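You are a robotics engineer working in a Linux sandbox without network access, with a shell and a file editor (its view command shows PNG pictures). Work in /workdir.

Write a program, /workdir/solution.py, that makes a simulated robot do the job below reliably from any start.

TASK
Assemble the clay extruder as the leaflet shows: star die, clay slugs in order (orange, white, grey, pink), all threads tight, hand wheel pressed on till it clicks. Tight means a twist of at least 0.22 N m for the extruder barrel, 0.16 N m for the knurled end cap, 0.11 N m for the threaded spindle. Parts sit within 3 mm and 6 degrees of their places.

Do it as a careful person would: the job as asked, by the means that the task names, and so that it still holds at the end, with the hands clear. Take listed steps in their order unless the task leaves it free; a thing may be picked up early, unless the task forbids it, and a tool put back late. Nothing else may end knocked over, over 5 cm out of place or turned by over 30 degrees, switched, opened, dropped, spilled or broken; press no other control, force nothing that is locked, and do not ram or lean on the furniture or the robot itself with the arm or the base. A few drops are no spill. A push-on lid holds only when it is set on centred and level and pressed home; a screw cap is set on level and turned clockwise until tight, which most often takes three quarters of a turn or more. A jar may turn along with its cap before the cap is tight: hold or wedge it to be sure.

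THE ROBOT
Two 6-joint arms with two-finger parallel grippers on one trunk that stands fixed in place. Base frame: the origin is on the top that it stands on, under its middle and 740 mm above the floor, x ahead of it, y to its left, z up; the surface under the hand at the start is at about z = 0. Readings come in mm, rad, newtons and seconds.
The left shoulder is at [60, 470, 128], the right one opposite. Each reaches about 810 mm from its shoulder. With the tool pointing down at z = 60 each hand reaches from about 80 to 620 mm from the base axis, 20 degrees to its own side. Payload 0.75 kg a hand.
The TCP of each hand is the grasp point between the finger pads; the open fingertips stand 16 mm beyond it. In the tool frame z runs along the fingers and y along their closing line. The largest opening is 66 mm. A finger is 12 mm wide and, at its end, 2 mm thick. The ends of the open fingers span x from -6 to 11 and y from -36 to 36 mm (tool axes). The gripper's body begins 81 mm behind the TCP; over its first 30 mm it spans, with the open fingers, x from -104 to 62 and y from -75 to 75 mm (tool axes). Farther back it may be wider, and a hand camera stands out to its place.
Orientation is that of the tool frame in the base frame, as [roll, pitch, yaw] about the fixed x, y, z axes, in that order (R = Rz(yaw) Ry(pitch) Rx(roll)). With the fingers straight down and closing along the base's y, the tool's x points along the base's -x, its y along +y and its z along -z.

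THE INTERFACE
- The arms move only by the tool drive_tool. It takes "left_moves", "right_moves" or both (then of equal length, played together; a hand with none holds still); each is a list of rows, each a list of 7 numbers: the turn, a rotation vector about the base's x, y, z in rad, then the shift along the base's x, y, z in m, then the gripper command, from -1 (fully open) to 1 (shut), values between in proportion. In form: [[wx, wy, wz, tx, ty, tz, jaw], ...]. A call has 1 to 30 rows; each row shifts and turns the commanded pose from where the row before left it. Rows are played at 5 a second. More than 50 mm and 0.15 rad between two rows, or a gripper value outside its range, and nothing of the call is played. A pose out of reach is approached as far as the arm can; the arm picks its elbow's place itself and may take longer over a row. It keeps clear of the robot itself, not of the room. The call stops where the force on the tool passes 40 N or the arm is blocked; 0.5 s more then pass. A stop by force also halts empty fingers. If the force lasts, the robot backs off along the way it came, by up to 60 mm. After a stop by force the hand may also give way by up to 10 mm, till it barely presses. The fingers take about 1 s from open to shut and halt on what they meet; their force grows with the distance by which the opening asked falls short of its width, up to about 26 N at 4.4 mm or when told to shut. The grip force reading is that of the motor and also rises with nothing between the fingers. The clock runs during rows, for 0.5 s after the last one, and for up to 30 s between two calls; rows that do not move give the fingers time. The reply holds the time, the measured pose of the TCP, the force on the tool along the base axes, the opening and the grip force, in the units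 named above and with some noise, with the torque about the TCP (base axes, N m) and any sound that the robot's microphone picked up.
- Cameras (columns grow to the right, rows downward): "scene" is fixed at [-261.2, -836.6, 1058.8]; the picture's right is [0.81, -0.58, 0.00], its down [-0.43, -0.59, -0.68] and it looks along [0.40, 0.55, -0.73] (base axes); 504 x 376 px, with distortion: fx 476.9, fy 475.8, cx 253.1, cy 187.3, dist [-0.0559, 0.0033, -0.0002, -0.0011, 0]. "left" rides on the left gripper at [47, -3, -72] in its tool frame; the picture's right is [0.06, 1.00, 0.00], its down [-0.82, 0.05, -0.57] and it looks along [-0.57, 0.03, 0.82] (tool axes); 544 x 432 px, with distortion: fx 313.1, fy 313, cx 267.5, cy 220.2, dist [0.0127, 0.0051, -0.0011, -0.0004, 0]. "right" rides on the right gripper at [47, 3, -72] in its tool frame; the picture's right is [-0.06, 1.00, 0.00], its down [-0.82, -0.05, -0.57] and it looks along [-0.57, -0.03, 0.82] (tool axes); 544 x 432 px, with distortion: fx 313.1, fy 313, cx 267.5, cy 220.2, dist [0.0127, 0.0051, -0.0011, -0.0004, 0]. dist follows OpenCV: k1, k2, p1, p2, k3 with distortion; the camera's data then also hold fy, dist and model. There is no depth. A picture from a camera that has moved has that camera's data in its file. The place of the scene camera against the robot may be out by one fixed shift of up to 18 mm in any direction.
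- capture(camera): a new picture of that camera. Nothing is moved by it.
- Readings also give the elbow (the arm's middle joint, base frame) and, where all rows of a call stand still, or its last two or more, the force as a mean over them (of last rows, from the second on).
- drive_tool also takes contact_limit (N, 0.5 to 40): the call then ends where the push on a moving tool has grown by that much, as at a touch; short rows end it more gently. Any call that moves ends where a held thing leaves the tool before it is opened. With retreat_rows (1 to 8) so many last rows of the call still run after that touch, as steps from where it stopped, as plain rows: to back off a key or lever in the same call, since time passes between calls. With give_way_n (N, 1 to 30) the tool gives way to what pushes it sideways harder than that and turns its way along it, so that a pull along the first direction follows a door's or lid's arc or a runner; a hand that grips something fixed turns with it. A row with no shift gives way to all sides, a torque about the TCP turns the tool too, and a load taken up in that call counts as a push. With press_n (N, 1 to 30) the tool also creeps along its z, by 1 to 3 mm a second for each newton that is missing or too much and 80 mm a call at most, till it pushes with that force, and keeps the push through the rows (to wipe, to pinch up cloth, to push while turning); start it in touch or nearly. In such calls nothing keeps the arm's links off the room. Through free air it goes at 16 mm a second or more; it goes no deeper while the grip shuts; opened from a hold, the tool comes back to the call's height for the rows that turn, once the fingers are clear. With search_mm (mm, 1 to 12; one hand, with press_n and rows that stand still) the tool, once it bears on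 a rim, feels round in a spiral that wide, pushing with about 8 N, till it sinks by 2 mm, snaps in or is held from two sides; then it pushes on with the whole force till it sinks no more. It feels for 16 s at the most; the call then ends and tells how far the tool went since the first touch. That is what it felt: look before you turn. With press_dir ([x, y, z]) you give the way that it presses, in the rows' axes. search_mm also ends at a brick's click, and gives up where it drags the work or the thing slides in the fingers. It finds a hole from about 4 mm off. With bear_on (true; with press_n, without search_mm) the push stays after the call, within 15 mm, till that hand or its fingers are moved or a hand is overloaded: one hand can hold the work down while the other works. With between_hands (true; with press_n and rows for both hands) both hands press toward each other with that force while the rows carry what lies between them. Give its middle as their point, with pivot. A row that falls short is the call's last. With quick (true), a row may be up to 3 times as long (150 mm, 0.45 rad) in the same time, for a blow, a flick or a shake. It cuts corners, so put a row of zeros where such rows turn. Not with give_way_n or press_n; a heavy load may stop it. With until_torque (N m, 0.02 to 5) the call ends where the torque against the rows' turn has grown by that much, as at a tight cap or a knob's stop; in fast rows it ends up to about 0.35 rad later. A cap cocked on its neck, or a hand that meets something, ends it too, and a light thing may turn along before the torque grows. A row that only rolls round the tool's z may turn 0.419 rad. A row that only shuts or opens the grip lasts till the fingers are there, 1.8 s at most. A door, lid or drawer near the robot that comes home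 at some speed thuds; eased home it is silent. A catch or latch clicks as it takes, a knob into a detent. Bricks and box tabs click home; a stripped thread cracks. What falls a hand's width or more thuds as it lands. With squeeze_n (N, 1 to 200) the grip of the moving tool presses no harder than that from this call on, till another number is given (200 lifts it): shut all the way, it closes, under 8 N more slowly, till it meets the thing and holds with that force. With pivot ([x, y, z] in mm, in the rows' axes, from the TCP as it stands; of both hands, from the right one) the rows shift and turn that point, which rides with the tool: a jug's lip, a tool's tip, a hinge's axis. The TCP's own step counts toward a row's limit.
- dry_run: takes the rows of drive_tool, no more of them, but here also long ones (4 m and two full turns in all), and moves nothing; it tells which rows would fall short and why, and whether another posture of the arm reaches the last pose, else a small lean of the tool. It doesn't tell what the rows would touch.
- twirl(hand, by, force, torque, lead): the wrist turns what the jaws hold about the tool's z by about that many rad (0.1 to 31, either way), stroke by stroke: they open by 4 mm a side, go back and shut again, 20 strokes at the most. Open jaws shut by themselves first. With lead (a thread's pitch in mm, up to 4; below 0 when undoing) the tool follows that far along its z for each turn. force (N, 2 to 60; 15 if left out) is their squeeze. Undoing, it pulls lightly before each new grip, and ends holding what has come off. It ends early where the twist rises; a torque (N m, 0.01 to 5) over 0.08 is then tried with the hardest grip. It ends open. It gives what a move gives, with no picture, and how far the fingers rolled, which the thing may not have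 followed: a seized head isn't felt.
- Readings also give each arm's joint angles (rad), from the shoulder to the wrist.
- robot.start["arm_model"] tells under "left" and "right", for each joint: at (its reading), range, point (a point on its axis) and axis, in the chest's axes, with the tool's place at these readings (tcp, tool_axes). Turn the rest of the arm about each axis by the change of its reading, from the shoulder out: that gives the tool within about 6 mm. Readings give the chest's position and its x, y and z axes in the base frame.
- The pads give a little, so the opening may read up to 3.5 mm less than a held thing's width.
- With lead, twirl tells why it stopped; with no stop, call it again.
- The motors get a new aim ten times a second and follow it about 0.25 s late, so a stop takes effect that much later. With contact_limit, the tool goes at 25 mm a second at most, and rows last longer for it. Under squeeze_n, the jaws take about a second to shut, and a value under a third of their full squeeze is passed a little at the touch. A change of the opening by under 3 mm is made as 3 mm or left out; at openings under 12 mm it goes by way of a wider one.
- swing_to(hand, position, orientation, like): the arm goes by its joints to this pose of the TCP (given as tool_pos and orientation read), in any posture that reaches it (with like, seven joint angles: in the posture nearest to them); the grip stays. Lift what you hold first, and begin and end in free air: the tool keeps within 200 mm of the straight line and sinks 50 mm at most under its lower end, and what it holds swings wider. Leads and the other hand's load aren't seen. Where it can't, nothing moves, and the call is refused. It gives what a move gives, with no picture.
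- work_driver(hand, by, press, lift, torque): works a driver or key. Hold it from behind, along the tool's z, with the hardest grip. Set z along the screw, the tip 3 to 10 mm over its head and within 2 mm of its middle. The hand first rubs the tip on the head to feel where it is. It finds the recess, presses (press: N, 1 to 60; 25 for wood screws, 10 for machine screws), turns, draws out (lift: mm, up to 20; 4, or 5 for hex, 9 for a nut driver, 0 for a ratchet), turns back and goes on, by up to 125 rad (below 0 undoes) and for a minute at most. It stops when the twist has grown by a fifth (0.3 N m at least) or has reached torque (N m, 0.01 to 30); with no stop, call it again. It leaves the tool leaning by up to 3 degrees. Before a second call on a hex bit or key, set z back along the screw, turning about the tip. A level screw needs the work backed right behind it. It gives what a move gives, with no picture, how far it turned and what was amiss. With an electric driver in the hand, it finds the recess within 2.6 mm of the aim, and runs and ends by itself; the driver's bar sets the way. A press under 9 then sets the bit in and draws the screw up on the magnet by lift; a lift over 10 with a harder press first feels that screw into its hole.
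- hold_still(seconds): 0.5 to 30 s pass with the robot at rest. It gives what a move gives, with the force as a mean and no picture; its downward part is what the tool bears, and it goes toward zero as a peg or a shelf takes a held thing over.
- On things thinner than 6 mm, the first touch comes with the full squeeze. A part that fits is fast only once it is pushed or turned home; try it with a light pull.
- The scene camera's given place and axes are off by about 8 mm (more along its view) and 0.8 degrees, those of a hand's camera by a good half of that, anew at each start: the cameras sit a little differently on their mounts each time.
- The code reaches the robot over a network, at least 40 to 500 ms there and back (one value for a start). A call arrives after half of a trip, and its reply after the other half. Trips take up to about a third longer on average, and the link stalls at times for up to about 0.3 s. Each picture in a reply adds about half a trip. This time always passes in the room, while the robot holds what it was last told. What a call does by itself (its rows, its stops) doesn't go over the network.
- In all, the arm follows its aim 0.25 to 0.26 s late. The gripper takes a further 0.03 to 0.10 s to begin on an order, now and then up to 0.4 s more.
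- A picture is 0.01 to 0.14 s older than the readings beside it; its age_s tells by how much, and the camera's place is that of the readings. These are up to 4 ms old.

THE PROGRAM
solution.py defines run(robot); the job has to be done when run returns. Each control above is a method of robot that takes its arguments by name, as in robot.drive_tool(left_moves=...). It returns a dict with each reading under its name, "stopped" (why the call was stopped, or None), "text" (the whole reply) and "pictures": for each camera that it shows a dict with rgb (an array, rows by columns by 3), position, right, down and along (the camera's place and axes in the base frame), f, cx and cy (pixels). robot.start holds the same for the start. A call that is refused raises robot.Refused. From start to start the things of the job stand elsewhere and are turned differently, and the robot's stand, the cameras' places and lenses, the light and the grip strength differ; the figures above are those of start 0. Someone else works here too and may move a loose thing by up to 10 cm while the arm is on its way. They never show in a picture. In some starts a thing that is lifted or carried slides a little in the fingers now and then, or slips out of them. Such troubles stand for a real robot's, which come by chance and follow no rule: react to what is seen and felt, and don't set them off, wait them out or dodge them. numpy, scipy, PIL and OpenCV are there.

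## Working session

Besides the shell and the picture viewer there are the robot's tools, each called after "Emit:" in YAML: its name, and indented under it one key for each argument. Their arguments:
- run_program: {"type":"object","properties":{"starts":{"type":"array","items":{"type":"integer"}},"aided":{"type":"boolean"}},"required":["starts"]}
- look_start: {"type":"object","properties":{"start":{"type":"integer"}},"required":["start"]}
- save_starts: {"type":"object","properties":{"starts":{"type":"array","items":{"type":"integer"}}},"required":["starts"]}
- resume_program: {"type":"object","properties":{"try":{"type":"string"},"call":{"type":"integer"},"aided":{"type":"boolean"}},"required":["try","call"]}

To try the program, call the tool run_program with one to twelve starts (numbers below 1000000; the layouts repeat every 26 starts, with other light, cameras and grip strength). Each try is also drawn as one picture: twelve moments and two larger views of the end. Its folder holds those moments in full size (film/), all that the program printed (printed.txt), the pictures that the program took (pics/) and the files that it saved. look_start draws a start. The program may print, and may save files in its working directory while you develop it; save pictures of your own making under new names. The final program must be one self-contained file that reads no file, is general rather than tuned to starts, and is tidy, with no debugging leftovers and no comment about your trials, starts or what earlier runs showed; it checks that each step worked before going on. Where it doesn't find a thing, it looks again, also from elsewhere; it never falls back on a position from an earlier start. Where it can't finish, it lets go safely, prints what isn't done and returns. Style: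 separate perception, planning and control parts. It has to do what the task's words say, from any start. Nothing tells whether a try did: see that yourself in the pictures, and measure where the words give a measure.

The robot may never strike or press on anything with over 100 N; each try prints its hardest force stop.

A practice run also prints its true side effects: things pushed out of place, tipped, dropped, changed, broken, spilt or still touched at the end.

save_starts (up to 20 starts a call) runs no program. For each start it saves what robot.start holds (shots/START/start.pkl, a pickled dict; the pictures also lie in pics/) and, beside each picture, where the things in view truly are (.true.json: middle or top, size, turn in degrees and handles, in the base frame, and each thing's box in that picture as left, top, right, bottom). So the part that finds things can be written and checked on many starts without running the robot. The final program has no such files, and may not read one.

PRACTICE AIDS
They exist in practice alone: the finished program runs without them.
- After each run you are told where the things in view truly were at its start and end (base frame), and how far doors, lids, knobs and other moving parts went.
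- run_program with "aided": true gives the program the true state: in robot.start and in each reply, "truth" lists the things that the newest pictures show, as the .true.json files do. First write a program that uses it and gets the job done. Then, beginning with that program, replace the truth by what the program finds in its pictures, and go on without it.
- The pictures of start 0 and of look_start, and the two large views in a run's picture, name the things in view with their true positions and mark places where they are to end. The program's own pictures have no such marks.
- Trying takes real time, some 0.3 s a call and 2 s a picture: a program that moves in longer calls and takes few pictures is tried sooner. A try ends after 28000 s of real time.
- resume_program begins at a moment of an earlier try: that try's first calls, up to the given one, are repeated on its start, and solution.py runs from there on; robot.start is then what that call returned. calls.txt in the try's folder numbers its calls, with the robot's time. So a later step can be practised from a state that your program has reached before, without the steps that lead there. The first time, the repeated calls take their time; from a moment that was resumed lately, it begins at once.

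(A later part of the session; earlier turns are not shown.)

```bash
cd /workdir/dev; cat src/60_plan*
```

```text
# ======================================================================================
# Planning: room to move
# ======================================================================================

HOVER = 55.0  # the hand looks at a thing from so far back along its approach
MOST_LEAN = 58 * DEG
WIDE_BOARD = box((-169, 169), (-444, 444), (0, 9))  # the board with a margin for the fingers
POST = [cylinder(53, 0, 72), cylinder(36, 72, 132), Solid(np.vstack([ring(25, 120), ring(25, 580) - [170, 0, 0]]))]
ARM_FOOT = [Solid(np.vstack([ring(110, 0, 8), ring(110, 15, 8)]) @ rot_z(np.pi / 8)), cylinder(70, 15, 75), cylinder(60, 75, 170)]


@lru_cache
def hand_spheres(opening):
    """Spheres (x, y, z, radius) that cover the fingers, gripper and camera, in the tool frame."""
    spheres = []
    for back in (0, 7, 15, 25, 37, 50, 65, 80):
        for x, y in itertools.product((-1.5 - 0.37 * back, PAD_X, 9 + 0.19 * back), (0.1 * back, 2 + 0.46 * back)):
            spheres += [(x, side * (opening / 2 + y), FINGERTIP - back, 0) for side in (1, -1)]
    spheres += itertools.product(np.linspace(-97, 55, 9), np.linspace(-68, 68, 8), (-88, -108), [11])
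    spheres += [(50, -12, -80, 24), (50, 12, -80, 24), (0, 0, -140, 55), (0, 0, -190, 45)]
    return np.array(spheres, float)


def load_spheres(name, held):
    """Points about a held part, in the tool frame."""
    part = PARTS[name]
    points = np.vstack([ring(part.width / 2, z, 8) for z in np.linspace(0, part.height, 2 + int(part.height / 25))])
    return np.c_[apply(held, points), np.zeros(len(points))]


class Scene:
    """Where the things are believed to be, and what else stands on the table."""

    def __init__(self):
        self.poses = {}
        self.clutter = np.zeros((0, 3))  # points on things that are no part of the job
        self.assembled = {}  # the parts that are on the stand, and how far above their seats
        self.reserved = np.zeros((0, 3))  # x, y and radius of discs where nothing is to be set down
        self.ruled_out = []  # names and places where the fingers found nothing
        self.ends_known = {}  # parts with like ends, of which it has turned out which is the foot, and their last axes
        self.quality = {}  #DEV

    def middle(self, name):
        return apply(self.poses[name], [0, 0, height_of(name) / 2])

    def top(self, name):
        return apply(self.poses[name], [0, 0, height_of(name)])

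    def seat(self, name):
        return shifted(self.poses["stand"], PARTS[name].seat * UP)

    def mount(self, name, above=0.0):
        """Notes that a part is on the stand, so far above its seat."""
        self.assembled[name] = above
        self.poses[name] = shifted(self.seat(name), above * UP)

    def remove(self, name):
        """Notes that a part has left its place, and tells where that was."""
        self.assembled.pop(name, None)
        if name in self.ends_known:
            self.ends_known[name] = self.poses[name][:3, 2]
        return self.poses.pop(name)

    def move(self, name, T):
        """Notes a thing's new pose; the whole extruder goes with any of its parts."""
        if name in self.assembled:
            name, T = "stand", shifted(self.poses["stand"], (T - self.poses[name])[:3, 3] * [1, 1, 0])
        self.poses[name] = shifted(T, (self.level(T[:3, 3]) - T[2, 3]) * UP)
        for part, above in self.assembled.items():
            self.mount(part, above)

    def loose(self):
        return [name for name in TINTS if name not in self.assembled]

    def inside(self, under, point):
        """How far a point lies inside the outline of the board, the block or the stand's plate."""
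        return float((SHAPES[under][0].high[:2] - np.abs(apply(inverse(self.poses[under]), point)[..., :2])).min())

    def way_off(self, under, point):
        """The level direction that leads over the nearest edge of the board or the stand's plate."""
        local = apply(inverse(self.poses[under]), point)[:2]
        axis = (SHAPES[under][0].high[:2] - np.abs(local)).argmin()
        return self.poses[under][:3, axis] * np.sign(local[axis])

    def level(self, point, name=None):
        """The height at which a thing rests over a point."""
        for under in ("stand", "block", "board") if name in PARTS else ("board",):
            if under in self.poses and self.inside(under, point) > 0:
                return self.poses[under][2, 3] + SHAPES[under][0].high[2]
        return 0.0

    def sunk(self, name, T):
        """How deep a pose would have a loose part reach into the board or the stand's plate."""
        corners = apply(T, np.vstack([solid.corners for solid in SHAPES[name]]))
        return max([(SHAPES[under][0].high - np.abs(apply(inverse(self.poses[under]), corners))).min(1).max()
                    for under in ("board", "stand") if under in self.poses and name in PARTS], default=0.0)

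    def bodies(self, ignore=()):
        things = [(SHAPES[name], T) for name, T in self.poses.items() if name not in (*ignore, "board")]
        return things + [(POST, pose())] + [(ARM_FOOT, pose([60, y, 0])) for y in (-470, 470)]

    def gaps(self, spheres, ignore=()):
        """The least distance of some spheres from the things, and from the table or board."""
        centres, radii = spheres[:, :3], spheres[:, 3]
        to_things = 50.0
        for shape, T in self.bodies(ignore):
            local = (centres - T[:3, 3]) @ T[:3, :3]
            for solid in shape:
                near = np.maximum(solid.low - local, local - solid.high).max(1) - radii < to_things
                if near.any():
                    to_things = min(to_things, (solid.distance(local[near]) - radii[near]).min())
        low = centres[:, 2] - radii < 100
        if len(self.clutter) and low.any():
            to_things = min(to_things, (cdist(centres[low], self.clutter).min(1) - radii[low]).min())
        heights = centres[:, 2]
        if "board" in self.poses:
            heights = np.minimum(heights, WIDE_BOARD.distance(apply(inverse(self.poses["board"]), centres)))
        return to_things, (heights - radii).min()

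    def room(self, kin, q, spheres, ignore=()):
        """Gaps of an arm in some posture, with spheres that ride on its tool."""
        elbow, wrist, tool = kin.chain(q)
        forearm = np.c_[np.linspace(wrist, elbow, 8), np.full(8, 38.0)]
        return self.gaps(np.vstack([np.c_[apply(tool, spheres[:, :3]), spheres[:, 3]], forearm]), ignore)


def backed_off(T, distance):
    return shifted(T, -distance * T[:3, 2])


def raised(q, angle):
    """A posture with the arm swung up about the shoulder and the hand kept as it points."""
    return q + angle * np.array([0, -1, 0, 0, np.cos(q[3]), 0])


def plan_route(scene, kin, start, goal, spheres):
    """Postures that lead from start to goal through free air, with more room the farther from both."""
    def margin(q):
        return min(scene.room(kin, q, spheres))

    def free(path, wanted):
        for a, b in zip([start, *path], path):
            for q in np.linspace(a, b, 2 + int(np.abs(b - a) @ [500, 500, 400, 150, 200, 60] / 22))[1:]:
                here = kin.tool(q)[:3, 3]
                needed = min(wanted, *(gap - 1 + wanted * np.linalg.norm(here - end) / 120 for end, gap in ends))
                if kin.ease(q) < min(0.0, kin.ease(start), kin.ease(goal)) - 0.04 or margin(q) < needed:
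                    return False
        return True

    def hub(q, radius, height):
        return kin.joints(kin.around_shoulder(q[0], radius, height))

    ends = [(kin.tool(q)[:3, 3], margin(q)) for q in (start, goal)]
    if ends[1][1] < 0:
        raise Trouble("there is no room for the hand where it has to go")
    lifts = sorted(itertools.product((0, 0.1, 0.22, 0.36), repeat=2), key=sum)
    paths = [[raised(start, a), raised(goal, b), goal] for a, b in lifts]
    for (radius, height), (a, b) in itertools.product(((260, 280), (200, 330), (300, 370)), lifts[::3]):
        paths.append([raised(start, a), hub(start, radius, height), hub(goal, radius, height), raised(goal, b), goal])
    for wanted, path in itertools.product((22, 8), paths):
        if free(path, wanted):
            return path
    raise Trouble("no free way was found for the hand")


def outlooks(scene, kin, point, distance=290.0):
    """Up to three tool poses from which a hand's camera sees a point and what lies about it."""
    sight = kin.mount[:3, 3] + distance * unit(np.array([-0.4, 0, 1]))
    spheres = hand_spheres(FULL_OPENING)
    for turn in (0, 50, -50):
        for lean in (-15, 0, 15, 30):
            R = pointing_down(kin.bearing(point)[0] + turn * DEG, lean * DEG)
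            T = pose(point - R @ sight, R)
            if kin.reaches(T) and min(scene.room(kin, kin.joints(T), spheres)) > 15:
                yield T
                break


# ======================================================================================
# Planning: grasps and places
# ======================================================================================

SINKING = 1.0  # a part ends so much deeper in the fingers than they were aimed
SPINS = np.arange(0, 360, 15) * DEG
# The ways to set a part down, the best first. A squat part that is let go leaning falls onto its foot.
ATTITUDES = ("standing", "leaning", "lying", "as held")


@dataclass
class Grasp:
    kin: Kinematics
    tool: np.ndarray  # in the base frame
    held: np.ndarray  # the part in the tool frame
    opening: float


def opening_for(name):
    return min(PARTS[name].width + 16, FULL_OPENING)


def hold_from_above(name, x=PAD_X / 2):
    return pose([x, 0, FINGERTIP + PARTS[name].tips], rot_y(np.pi))


def held_squarely(name, held):
    miss = np.abs(held - hold_from_above(name))[:3, 3]
    return angle_between(held[:3, 2], -UP) < 6 * DEG and miss[0] < 4.5 and miss[2] < 3


def width_in_pads(name, held):
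    return SHAFT if name == "spindle" and apply(inverse(held), 8 * UP)[2] < 72 else PARTS[name].width


@cache
def holds(name):
    """Ways to hold a part: its pose in the tool frame and how poor the hold is."""
    ways = [(hold_from_above(name), 0.0)]
    for slant in np.array([12, 22, 32, 45, 55, 65, 78, 90, 125, 135, 145]) * DEG:
        for way, (rank, height), depth in itertools.product((1, -1), enumerate(PARTS[name].side_holds), (5, 10, 13)):
            held = pose([PAD_X, 0, depth], rot_y(np.pi + way * slant)) @ pose([0, 0, -height])
            hand = apply(inverse(held), hand_spheres(width_in_pads(name, held))[:, :3])
            if name != "spindle" or height > 72 or SHAPES[name][1].distance(hand).min() > 5:
                ways.append((held, 0.3 * rank + 0.1 * (depth - 5)))
    return ways


def lean_of(tool):
    return angle_between(tool[:3, 2], -UP)


def strain(kin, q):
    """How awkward a posture is."""
    return 0.25 * abs(q[5]) + 0.4 * abs(q[3]) + 3 * max(0.0, 0.25 - kin.ease(q))


def least_gap(scene, kin, tool, spheres, ignore, back):
    """The least gap while the hand comes in along a line, or None where that cannot be done."""
    least = 50.0
    for share in (0, 0.35, 1):
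        q = kin.joints(shifted(tool, share * back))
        if kin.ease(q) <= 0:
            return None
        to_things, to_table = scene.room(kin, q, spheres, ignore)
        if to_things < 3 or to_table < 1.5:
            return None
        least = min(least, to_things)
    return least


def find_grasps(scene, kins, name, ways):
    """Yields the grasps with which these arms can take a part in some of its holds, the best first."""
    part, queue = PARTS[name], []
    ends = [scene.poses[name]]
    if part.either_way_up and name not in scene.ends_known and not on_end(ends[0]):
        ends.append(upended(name, ends[0]))
    spun_ends = [T @ pose(R=rot_z(spin * DEG)) for T in ends for spin in range(0, 360, 12)]
    for held, poor in ways:
        for tool in np.array(spun_ends) @ inverse(held):
            for kin in kins if lean_of(tool) < MOST_LEAN else ():
                q = kin.joints(tool)
                for spare in (24, 12) if kin.ease(q) > 0 else ():
                    opening = min(width_in_pads(name, held) + spare, FULL_OPENING)
                    cost = poor + lean_of(tool) + 3 * abs(tool[2, 1]) + strain(kin, q) + 0.05 * (24 - spare)
                    heapq.heappush(queue, (cost, len(queue), False, Grasp(kin, tool, held, opening)))
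    while queue:
        cost, number, checked, grasp = heapq.heappop(queue)
        if checked:
            yield grasp
            continue
        gap = least_gap(scene, grasp.kin, grasp.tool, hand_spheres(grasp.opening), [name], -HOVER * grasp.tool[:3, 2])
        if gap is not None:
            heapq.heappush(queue, (cost + 0.15 * max(0.0, 12 - gap), number, True, grasp))


def stands_in_block(scene, name):
    return "block" in scene.poses and np.linalg.norm(scene.poses[name][:3, 3] - scene.poses["block"][:3, 3]) < 15


def ready_grasp(scene, kin, name):
    """A grasp with which an arm can take a part straight to the extruder; None if there is none."""
    if tilt_of(scene.poses[name]) > 6 * DEG:
        return None
    return next(find_grasps(scene, [kin], name, [(shifted(hold_from_above(name), SINKING * UP), 0.0)]), None)


def plan_release(scene, kin, name, held, places, ignore=(), rise=30.0):
    """Of some places for a held part, the one that the hand gets to best; None if there is none."""
    spheres = hand_spheres(opening_for(name))
    options = [(place, place @ inverse(held), kin.joints(place @ inverse(held))) for place in places]
    for place, tool, _ in sorted((o for o in options if kin.ease(o[2]) > 0), key=lambda o: strain(kin, o[2])):
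        if all(least_gap(scene, kin, tool, spheres, [name, *ignore], back) for back in (rise * UP, -35 * tool[:3, 2])):
            return place
    return None


def at_rest(name, held, attitude):
    """A held part in one of the ATTITUDES on the ground at the origin, with the hand as upright as can be."""
    R = pointing_down(0) @ held[:3, :3]
    lying = unit(R[:, 2] * [1, 1, 0]) + 0.11 * UP * (name == "spindle")
    axis = {"standing": UP, "leaning": UP + 0.45 * lying, "lying": lying, "as held": R[:, 2]}[attitude]
    T = pose(R=turn_onto(R[:, 2], axis) @ R) @ pose([0, 0, -height_of(name) / 2])
    lowest = min(apply(T, solid.corners)[:, 2].min() for solid in SHAPES[name])
    return shifted(T, -min(lowest, T[2, 3]) * UP)


def free_spots(scene, name, radius, kins):
    """Level places on the board or table with room for a part, the handiest for these arms first."""
    spots = []
    for x, y in itertools.product(np.arange(110, 480, 20.0), np.arange(-440, 450, 20.0)):
        point = np.array([x, y, scene.level([x, y, 0])])
        far = [kin.bearing(point)[1] for kin in kins]
        if max(far) < 600 and abs(scene.inside("board", point)) > radius + 14:
            gap = min([scene.gaps(np.array([[x, y, point[2] + 8, radius]]), [name])[0],
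                       *(np.linalg.norm(scene.reserved[:, :2] - point[:2], axis=1) - scene.reserved[:, 2] - radius)])
            if gap > 16:
                cost = sum(max(0.0, r - 470) + max(0.0, 300 - r) + 0.05 * r for r in far)
                spots.append((cost + 2 * max(0.0, 45 - gap) + max(0.0, 190 - x) + max(0.0, abs(y) - 330), len(spots), point))
    return [point for *_, point in sorted(spots)]


def plan_place(scene, kin, name, held, fitter, attitude):
    """Where an arm can set a held part down so that the fitting arm can go on with it; None if nowhere."""
    part, rest = PARTS[name], at_rest(name, held, attitude)
    tool, spheres = rest @ inverse(held), hand_spheres(opening_for(name))
    drop = max(0.0, 1.6 - (apply(tool, spheres[:, :3])[:, 2] - spheres[:, 3]).min())
    if lean_of(tool) > MOST_LEAN or (drop > 2.5 and attitude != "as held") or (attitude == "leaning" and name in BALANCE):
        return None
    if attitude == "standing" and name == "spindle":
        foot, in_view = apply(scene.poses["block"], BLOCK_FLOOR * UP), held[0, 3] < 15
        return plan_release(scene, kin, name, held, [pose(foot, rot_z(s)) @ rest for s in SPINS if in_view], rise=70.0)
    stands = attitude in ("standing", "leaning")
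    radius = part.width / 2 if stands else max(part.width, part.height) / 2
    for point in free_spots(scene, name, radius, (kin, fitter))[:25]:
        places = [pose(point + drop * UP, rot_z(spin)) @ rest for spin in SPINS]
        if attitude == "lying":  # a part that lies with its foot away from the shoulder is the easiest to stand up
            places = [T for T in places if angle_between(T[:3, 2], (fitter.shoulder - point) * [1, 1, 0]) < 50 * DEG]
        place = plan_release(scene, kin, name, held, places)
        stood = [pose(point, rot_z(spin)) for spin in SPINS]
        if place is not None and (not stands or
                                  plan_release(scene, fitter, name, hold_from_above(name), stood, rise=HOVER) is not None):
            return place
    return None


def plan_relay(scene, kins, fitter, name):
    """A grasp by which a part can be stood up for the fitting arm, or else be laid down for it."""
    for attitude in ATTITUDES[:3]:
        ways = [way for way in holds(name) if lean_of(at_rest(name, way[0], attitude) @ inverse(way[0])) < MOST_LEAN]
        tried = set()
        for grasp in find_grasps(scene, kins, name, ways):
            key = grasp.kin.mirror, grasp.held.tobytes()
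            if key not in tried:
                tried.add(key)
                if plan_place(scene, grasp.kin, name, grasp.held, fitter, attitude) is not None:
                    return grasp
    raise Trouble(f"no hand can take the {name} where it lies")


def plan_side_look(scene, kin, tool, spheres):
    """A tool pose above and beside this one, from where the camera sees past what is held."""
    for rise, aside in ((25, 45), (25, -45), (45, 45), (45, -45)):
        T = shifted(tool, rise * UP + tool[:3, :3] @ [-5, aside, 0])
        if kin.ease(kin.joints(T)) > -0.05 and min(scene.room(kin, kin.joints(T), spheres)) > 10:
            return T
    raise Trouble("there is no room to look at where the part goes")


def plan_peek(scene, kin, point, spheres):
    """A tool pose whose camera looks straight down into an opening."""
    for height, turn in itertools.product((95, 120), (0, 60, -60, 110, -110)):
        R = pointing_down(kin.bearing(point)[0] + turn * DEG, -20 * DEG)
        T = pose(point + height * UP - R @ kin.mount[:3, 3], R)
        if kin.reaches(T) and min(scene.room(kin, kin.joints(T), spheres)) > 8:
            return T
    raise Trouble("there is no room to look into the extruder")


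# ======================================================================================
# Planning: the stand's place
# ======================================================================================

BUILD_REACH = 450.0  # up to here from its shoulder, an arm gets upright over the whole extruder
BLOCK_ROOM = 135.0  # the hand needs so much between extruder and block
POCKET_PLAY = 12.0  # shut fingers go so far in the stand's pocket before they push


def can_build(scene, kin, point, margin=0.0):
    return (280 + margin < kin.bearing(point)[1] < BUILD_REACH - margin and point[0] > 200
            and np.linalg.norm(point[:2] - scene.poses["block"][:2, 3]) > BLOCK_ROOM + margin)


def plan_slide(scene, kin):
    """Where to slide the stand so that an arm can build on it, and the parts that are in the way."""
    stand = scene.poses["stand"]
    plate = apply(stand, SHAPES["stand"][0].corners[::2])
    outlines = {name: apply(T, np.vstack([solid.edges[::3, :3] for solid in SHAPES[name]]))
                for name, T in scene.poses.items() if name not in ("stand", "board", *scene.assembled)}
    outlines["clutter"] = np.vstack([scene.clutter, ring(55, 0)])
    options = []
    for x, y in itertools.product(np.arange(200, 480, 10.0), np.arange(-440, 450, 10.0)):
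        goal = np.array([x, y, stand[2, 3]])
        there = plate + goal - stand[:3, 3]
        if can_build(scene, kin, goal, 15) and scene.inside("board", there) > -5:
            sides = ConvexHull(np.vstack([plate, there])[:, :2]).equations
            gaps = {name: (points[:, :2] @ sides[:, :2].T + sides[:, 2]).max(1).min() for name, points in outlines.items()}
            in_way = [name for name in PARTS if gaps.get(name, np.inf) < 15]
            fixed = min(gap for name, gap in gaps.items() if name not in PARTS)
            cost = (len(in_way) + np.linalg.norm(goal - stand[:3, 3]) / 200 + max(0.0, kin.bearing(goal)[1] - 400) / 50
                    + max(0.0, 30 - fixed) / 10 + max(0.0, 10 - scene.inside("board", there)) / 10)
            if fixed > 10:
                options.append((cost, len(options), goal, sorted(in_way, key=gaps.get, reverse=True)))
    if not options:
        raise Trouble("there is no place within reach that the stand can be slid to")
    return min(options)[2:]


def plan_push(scene, kins, goal):
    """An arm, its pose with shut fingers in the stand's pocket, and how far it can push towards a goal."""
    start = scene.top("stand")
    way = (goal - start) * [1, 1, 0]
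    spheres, best = hand_spheres(0), (0.0, None, None)
    for lean, turn, kin in itertools.product((0, 10, 20), (180, 0, 150, -150, 30, -30, 60, -60), kins):
        first = backed_off(pose(start - 13 * UP, pointing_down(math.atan2(way[1], way[0]) + turn * DEG, lean * DEG)), FINGERTIP)
        share = 0.0
        if least_gap(scene, kin, first, spheres, ["stand"], HOVER * UP):
            while share < 1 and least_gap(scene, kin, shifted(first, (share + 0.125) * way + 25 * unit(way)),
                                          spheres, ["stand"], HOVER * UP):
                share += 0.125
        if share > best[0]:
            best = share, kin, first
    share, kin, first = best
    if kin is None:
        raise Trouble("no hand gets to the stand")
    return kin, first, share * way
```

```bash
cd /workdir/dev; cp -r src src_ctx13a; cat src/10_geometry.py src/20_robot.py src/30_things.py; cat build.py ed.py
```

```text
"""Assembles the clay extruder with two arms and their hand cameras.

The file has four parts: models (geometry, robot, things), perception, planning and control.
Lengths are in mm, angles in rad, poses are 4 x 4 matrices in the base frame.
"""
import heapq
import itertools
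import math
from dataclasses import dataclass
from functools import cache, cached_property, lru_cache, partial

import cv2
import numpy as np
from scipy.optimize import least_squares
from scipy.spatial import ConvexHull
from scipy.spatial.distance import cdist
from scipy.spatial.transform import Rotation


class Trouble(Exception):
    """A step did not work; the message tells what was seen or felt."""


# ======================================================================================
# Models: geometry
# ======================================================================================

DEG = np.pi / 180
UP = np.array([0.0, 0.0, 1.0])


def rot_y(a):
    c, s = math.cos(a), math.sin(a)
    return np.array([[c, 0, s], [0, 1, 0], [-s, 0, c]])


def rot_z(a):
    c, s = math.cos(a), math.sin(a)
    return np.array([[c, -s, 0], [s, c, 0], [0, 0, 1]])


def rot_vec(w):
    return cv2.Rodrigues(np.asarray(w, float))[0]


def vec_rot(R):
    return Rotation.from_matrix(R).as_rotvec()


def pose(p=(0, 0, 0), R=np.eye(3)):
    T = np.eye(4)
    T[:3, :3], T[:3, 3] = R, p
    return T


def inverse(T):
    return pose(-T[:3, :3].T @ T[:3, 3], T[:3, :3].T)


def apply(T, points):
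    return np.asarray(points, float) @ T[:3, :3].T + T[:3, 3]


def shifted(T, by):
    return pose(T[:3, 3] + by, T[:3, :3])


def unit(v):
    return v / np.maximum(np.linalg.norm(v, axis=-1, keepdims=True), 1e-9)


def angle_between(a, b):
    return math.acos(max(-1.0, min(1.0, a @ b / math.sqrt((a @ a) * (b @ b)))))


def wrap(a, period=2 * np.pi):
    return (a + period / 2) % period - period / 2


def turn_onto(a, b):
    """The smallest rotation that takes direction a to direction b."""
    axis = np.cross(a, b)
    if np.linalg.norm(axis) < 1e-6:
        axis = np.cross(a, [0.6, 0.8, 0.0])
    return rot_vec(unit(axis) * angle_between(a, b))


def between(a, b, step):
    """Poses along the straight way from a (left out) to b, about step mm apart."""
    shift, turn = b[:3, 3] - a[:3, 3], vec_rot(b[:3, :3] @ a[:3, :3].T)
    count = 1 + int(max(np.linalg.norm(shift), 150 * np.linalg.norm(turn)) / step)
    return [pose(a[:3, 3] + t * shift, rot_vec(t * turn) @ a[:3, :3]) for t in np.arange(1, count + 1) / count]


def spun(T, angle, about):
    """A pose turned about the upright through a point."""
    return pose(about, rot_z(angle)) @ shifted(T, -np.asarray(about))


def yaw_of(T):
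    return float(np.arctan2(T[1, 0], T[0, 0]))


def tilt_of(T):
    return angle_between(T[:3, 2], UP)


def on_end(T):
    return abs(T[2, 2]) > math.cos(30 * DEG)


def pointing_down(yaw, lean=0.0):
    """Tool axes with the camera looking towards yaw and the fingers leaning that way."""
    return rot_z(yaw) @ rot_y(np.pi - lean)



def ring(radius, z, sides=48):
    """Corners of a regular polygon about the z axis, the first of them on x."""
    turn = np.arange(sides) * 2 * np.pi / sides
    return np.c_[radius * np.cos(turn), radius * np.sin(turn), np.full(sides, z)]


def edge_pieces(a, b, normal, other_normal):
    """Cuts an edge into short pieces: rows of middle, extent and its two faces' normals."""
    count = int(np.linalg.norm(b - a) / 2.5) + 1
    middles = a + (np.arange(count)[:, None] + 0.5) / count * (b - a)
    return np.c_[middles, np.tile(np.r_[(b - a) / count, normal, other_normal], (count, 1))]


class Solid:
    """A convex body, with the rims of any holes in its ends and any bands round its side."""

    def __init__(self, corners, rims=(), bands=()):
        self.corners = np.asarray(corners, float)
        self.low, self.high = self.corners.min(0), self.corners.max(0)
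        hull = ConvexHull(self.corners)
        self.planes = np.unique(hull.equations.round(5), axis=0)
        normals, edges = hull.equations[:, :3], []
        for face, (triangle, neighbours) in enumerate(zip(hull.simplices, hull.neighbors)):
            for k, other in enumerate(neighbours):
                if other > face and normals[face] @ normals[other] < 0.9999:
                    edges.append(edge_pieces(*self.corners[np.delete(triangle, k)], normals[face], normals[other]))
        for rim in rims:
            normal = UP * np.sign(rim[0, 2] - self.corners[:, 2].mean())
            edges += [edge_pieces(a, b, normal, normal) for a, b in zip(rim, np.roll(rim, 1, axis=0))]
        for band in bands:
            edges += [edge_pieces(a, b, *[unit((a + b) * [1, 1, 0])] * 2) for a, b in zip(band, np.roll(band, 1, axis=0))]
        self.edges = np.vstack(edges)

    def outline(self, eye):
        """The pieces of edge that show from a place: rows of middle, extent and, on the border, a way outwards."""
        middle, extent, normal, other = np.split(self.edges, 4, axis=1)
        facing, other_facing = (((eye - middle) * n).sum(1) > 0 for n in (normal, other))
        bend, border = (normal * other).sum(1), facing != other_facing
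        shown = border | (facing & ((bend < 0.6) | (bend > 0.9999)))
        return np.c_[middle, extent, (normal + other) * border[:, None]][shown]

    def distance(self, points):
        """How far points lie outside (at least)."""
        return (points @ self.planes[:, :3].T + self.planes[:, 3]).max(-1)

    def hides(self, points, eye):
        """Which points lie in or behind this body, seen from a place."""
        at_eye = self.planes[:, :3] @ eye + self.planes[:, 3] + 0.2
        at_point = points @ self.planes[:, :3].T + self.planes[:, 3] + 0.2
        crossing = at_eye / np.where(at_eye == at_point, 1e-9, at_eye - at_point)
        enters = np.where(at_point < at_eye, crossing, 0).max(1)
        leaves = np.where(at_point > at_eye, crossing, 1).min(1)
        return enters < np.minimum(leaves, 1)


def turned(profile, rims=(), bands=()):
    """A body of revolution; its profile, rims and bands are (radius, height) pairs."""
    profile, rims, bands = ([ring(*circle) for circle in circles] for circles in (profile, rims, bands))
    return Solid(np.vstack(profile), rims, bands)


def cylinder(radius, low, high):
    return turned([(radius, low), (radius, high)])


def box(x_range, y_range, z_range, rims=()):
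    return Solid(list(itertools.product(x_range, y_range, z_range)), rims)

# ======================================================================================
# Models: the robot
# ======================================================================================

SIDES = {"right": 1, "left": -1}
UPPER_ARM = np.array([60.0, 0.0, 300.0])
FOREARM, HAND = 300.0, 200.0
FULL_OPENING, FINGERTIP = 66.0, 16.0
PAD_X = 3.0  # the middle of the pads along the tool's x
# Outline of a shut finger as its camera sees it: front edge, tip and outer edge.
FINGER_OUTLINE = np.array([[-18.23, 4.61, -30], [-1.35, -0.13, 15.75], [8.78, 0.08, 16.41], [17.33, 23.12, -30]])


class Kinematics:
    """One arm's joints and its camera mount; calibration fills in offsets and mount."""

    def __init__(self, side, start):
        model = start["arm_model"][side]
        self.mirror = SIDES[side]
        self.shoulder = np.round(start["chest position"]) + model["point"][1]
        self.limits = np.delete(np.array(model["range"]), 2, axis=0)
        self.forget_calibration()

    def forget_calibration(self):
        self.offsets = np.zeros(6)  # true joint angles less the read ones
        roll = Rotation.from_euler("xyz", [-35.0, 0, 90 + 3.43 * self.mirror], degrees=True)
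        self.mount = pose([47, 3 * self.mirror, -72], roll.as_matrix())

    def chain(self, q):
        """Elbow, wrist and tool pose at joint angles q."""
        upper = rot_z(self.mirror * q[0]) @ rot_y(q[1])
        fore = upper @ rot_y(q[2])
        tool = fore @ rot_z(self.mirror * q[3]) @ rot_y(q[4]) @ rot_z(self.mirror * q[5])
        elbow = self.shoulder + upper @ UPPER_ARM
        wrist = elbow + FOREARM * fore[:, 2]
        return elbow, wrist, pose(wrist + HAND * tool[:, 2], tool)

    def tool(self, q):
        return self.chain(q)[2]

    def joints(self, T):
        """Joint angles for a tool pose, elbow up; None if it is too far away."""
        d = T[:3, 3] - HAND * T[:3, 2] - self.shoulder
        upper, bend = np.linalg.norm(UPPER_ARM), np.arctan2(UPPER_ARM[0], UPPER_ARM[2])
        cosine = (d @ d - upper ** 2 - FOREARM ** 2) / (2 * upper * FOREARM)
        if abs(cosine) > 1:
            return None
        knee, azimuth = np.arccos(cosine), np.arctan2(d[1], d[0])
        rise = np.arctan2(np.hypot(d[0], d[1]), d[2])
        rise -= np.arctan2(FOREARM * np.sin(knee), upper + FOREARM * np.cos(knee))
        W = (rot_z(azimuth) @ rot_y(rise + knee)).T @ T[:3, :3]
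        return np.array([self.mirror * azimuth, rise - bend, knee + bend,
                         self.mirror * np.arctan2(W[1, 2], W[0, 2]), np.arccos(np.clip(W[2, 2], -1, 1)),
                         self.mirror * np.arctan2(W[2, 1], -W[2, 0])])

    def to_limits(self, q):
        read = q - self.offsets
        return np.minimum(read - self.limits[:, 0], self.limits[:, 1] - read).min()

    def ease(self, q):
        """How far (rad) a posture is from joint limits, full stretch and a straight wrist."""
        if q is None:
            return -1.0
        return float(min(self.to_limits(q) - 0.08, q[2] - 0.5, q[4] - 0.3, 2.0 - abs(q[3]), q[0] + 0.6, 1.75 - q[0]))

    def reaches(self, T):
        return self.ease(self.joints(T)) > 0

    def bearing(self, point):
        """Direction and level distance of a point from the shoulder."""
        d = np.asarray(point)[:2] - self.shoulder[:2]
        return float(np.arctan2(d[1], d[0])), float(np.hypot(*d))

    def around_shoulder(self, azimuth, radius, height, turn=0.0, lean=0.0):
        """A tool pose given in polar terms; angles count towards the other arm."""
        azimuth, turn = self.mirror * azimuth, self.mirror * turn
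        p = self.shoulder[:2] + radius * np.array([np.cos(azimuth), np.sin(azimuth)])
        return pose([*p, height], pointing_down(azimuth + turn, lean))



# ======================================================================================
# Models: the things (each stands on its own z = 0, with its axis along z)
# ======================================================================================

BOARD = np.array([330.0, 880.0, 9.0])
SLUGS = ("orange slug", "white slug", "grey slug", "pink slug")
SHAPES = {
    "board": [box((-165, 165), (-440, 440), (0, 9))],
    "leaflet": [Solid([(x, y, z) for x, z in ((0, 0), (195, 0), (195, 265)) for y in (-210, 210)])],
    "block": [box((-40, 40), (-40, 40), (0, 45), rims=[ring(5.3, 45)])],
    "stand": [box((-69.3, 69.3), (-59, 59), (0, 10)),
              Solid(np.vstack([ring(32, 10), ring(32, 44)]), rims=[ring(23.7, 44, 6) @ rot_z(30 * DEG)])],
    "holder": [turned([(22, 16.8), (22, 34), (21.2, 35)], rims=[(19, 35), (10.5, 0)])],
    **dict.fromkeys(("star die", "square die"), [turned([(16, 0), (17, 1), (17, 8), (16, 9)], rims=[(16, 0), (16, 9)])]),
    "barrel": [turned([(16.55, 0), (17.1, 2.5), (17.1, 92.5), (16.55, 95)], rims=[(15.3, 0), (15.3, 95)],
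                      bands=[(17.1, 10.7), (17.1, 84.3)])],
    **dict.fromkeys(SLUGS, [turned([(12.45, 0), (14.2, 4), (14.7, 8), (14.2, 12), (12.45, 16)])]),
    "piston": [turned([(13.6, 0), (14, 1.3), (14, 16.7), (13, 18)])],
    "cap": [turned([(22.3, 0), (22.3, 21.5), (21.3, 23)], rims=[(6.6, 23), (18.95, 0)])],
    "spindle": [turned([(3.5, 0), (4.8, 2), (4.8, 82)]), turned([(13, 82), (14, 83), (14, 95), (13, 96)], rims=[(13, 96)]),
                turned([(4.7, 96), (4.7, 107), (3.8, 108)], rims=[(3.8, 108)])],
    "wheel": [turned([(27, 0), (27, 13.2), (22, 17), (5, 19)])],
}
BARREL_MOUTHS = [cylinder(15.3, 0, 1)], [cylinder(15.3, 94, 95)]
HOLDER_SOLE = [cylinder(20, 0, 1)]
BALANCE = {"barrel": 47.5, "spindle": 71.0}  # where the long parts have their centres of mass


def height_of(name):
    return max(solid.high[2] for solid in SHAPES[name])


def upended(name, T):
    """The pose of a thing in the same place with its ends swapped."""
    return T @ pose([0, 0, height_of(name)], rot_y(np.pi))


@dataclass(frozen=True)
class Part:
    """Where a part goes and how it is handled."""
    base: str  # what it goes in or on
    seat: float  # how high its foot ends over the stand's
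    width: float  # between the pads
    height: float
    tips: float  # how high the fingertips stay when it is taken from above
    squeeze: float
    side_holds: tuple  # heights on its axis at which it can be taken from the side
    either_way_up: bool = False


@dataclass(frozen=True)
class Thread:
    travel: float  # from where the part first rests to its seat
    pitch: float
    tight: float  # the twist that it must take, in N m
    firm: float  # a twist that it takes only at the very end of its thread


# In the leaflet's order.
PARTS = {
    "holder": Part("stand", 28, 44, 35, 21, 20, (25,)),
    "star die": Part("holder", 45, 34, 9, 4.8, 15, (4.5, 6.5), True),
    "barrel": Part("holder", 54, 34, 95, 70, 26, (60, 50, 70), True),
    **{name: Part("barrel", 54 + 16 * i, 27, 16, 4.5, 4, (8.5,), True) for i, name in enumerate(SLUGS)},
    "piston": Part("barrel", 118, 28, 18, 10.0, 15, (9,), True),
    "cap": Part("barrel", 139, 44.5, 23, 7, 20, (12,)),
    "spindle": Part("cap", 137, 28, 108, 80, 26, (89, 62, 50, 36)),
    "wheel": Part("spindle", 233, 54, 19, 3, 26, (8,)),
}
THREADS = {"barrel": Thread(6.5, 2, 0.22, 0.36), "cap": Thread(6, 2, 0.16, 0.34), "spindle": Thread(20.7, 5, 0.11, 0.22)}
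SHAFT = 9.6  # the width of the spindle below its collar
BLOCK_FLOOR = 5.0  # how high the spindle's foot stands in the block
import sys,glob
# build.py              final build (no #DEV lines)
# build.py dev [RESUME=..] [STOP=n] [file.py ...]   with harness
txt=''.join(open(f).read() for f in sorted(glob.glob('/workdir/dev/src/*.py')))
open('/workdir/dev/lib.py','w').write('def L(*a): pass\ndef P(T): return ""\n'+txt)
if not sys.argv[1:]: txt=''.join(l for l in txt.splitlines(True) if not l.rstrip().endswith('#DEV'))
else:
    txt+='\n\n'+open('/workdir/dev/harness.py').read()
    for a in sys.argv[2:]:
        if a.endswith('.py'): txt+='\n\n'+open(a).read()
        else: k,v=a.split('='); txt+='\n%s=%s\n'%(k,v if v.isdigit() else repr(v))
open('/workdir/solution.py','w').write(txt)
def sub(f,a,b,c=1):
    f='/workdir/dev/src/'+[x for x in __import__('os').listdir('/workdir/dev/src') if x.startswith(f)][0] if f.isdigit() else f
    s=open(f).read(); assert a in s,(f,a); open(f,'w').write(s.replace(a,b,c))
def cut(f,a,b,new):
    """replace from a up to (not including) b"""
    f='/workdir/dev/src/'+[x for x in __import__('os').listdir('/workdir/dev/src') if x.startswith(f)][0] if f.isdigit() else f
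    s=open(f).read(); i=s.index(a); j=s.index(b,i+1) if b else len(s); open(f,'w').write(s[:i]+new+s[j:])
```

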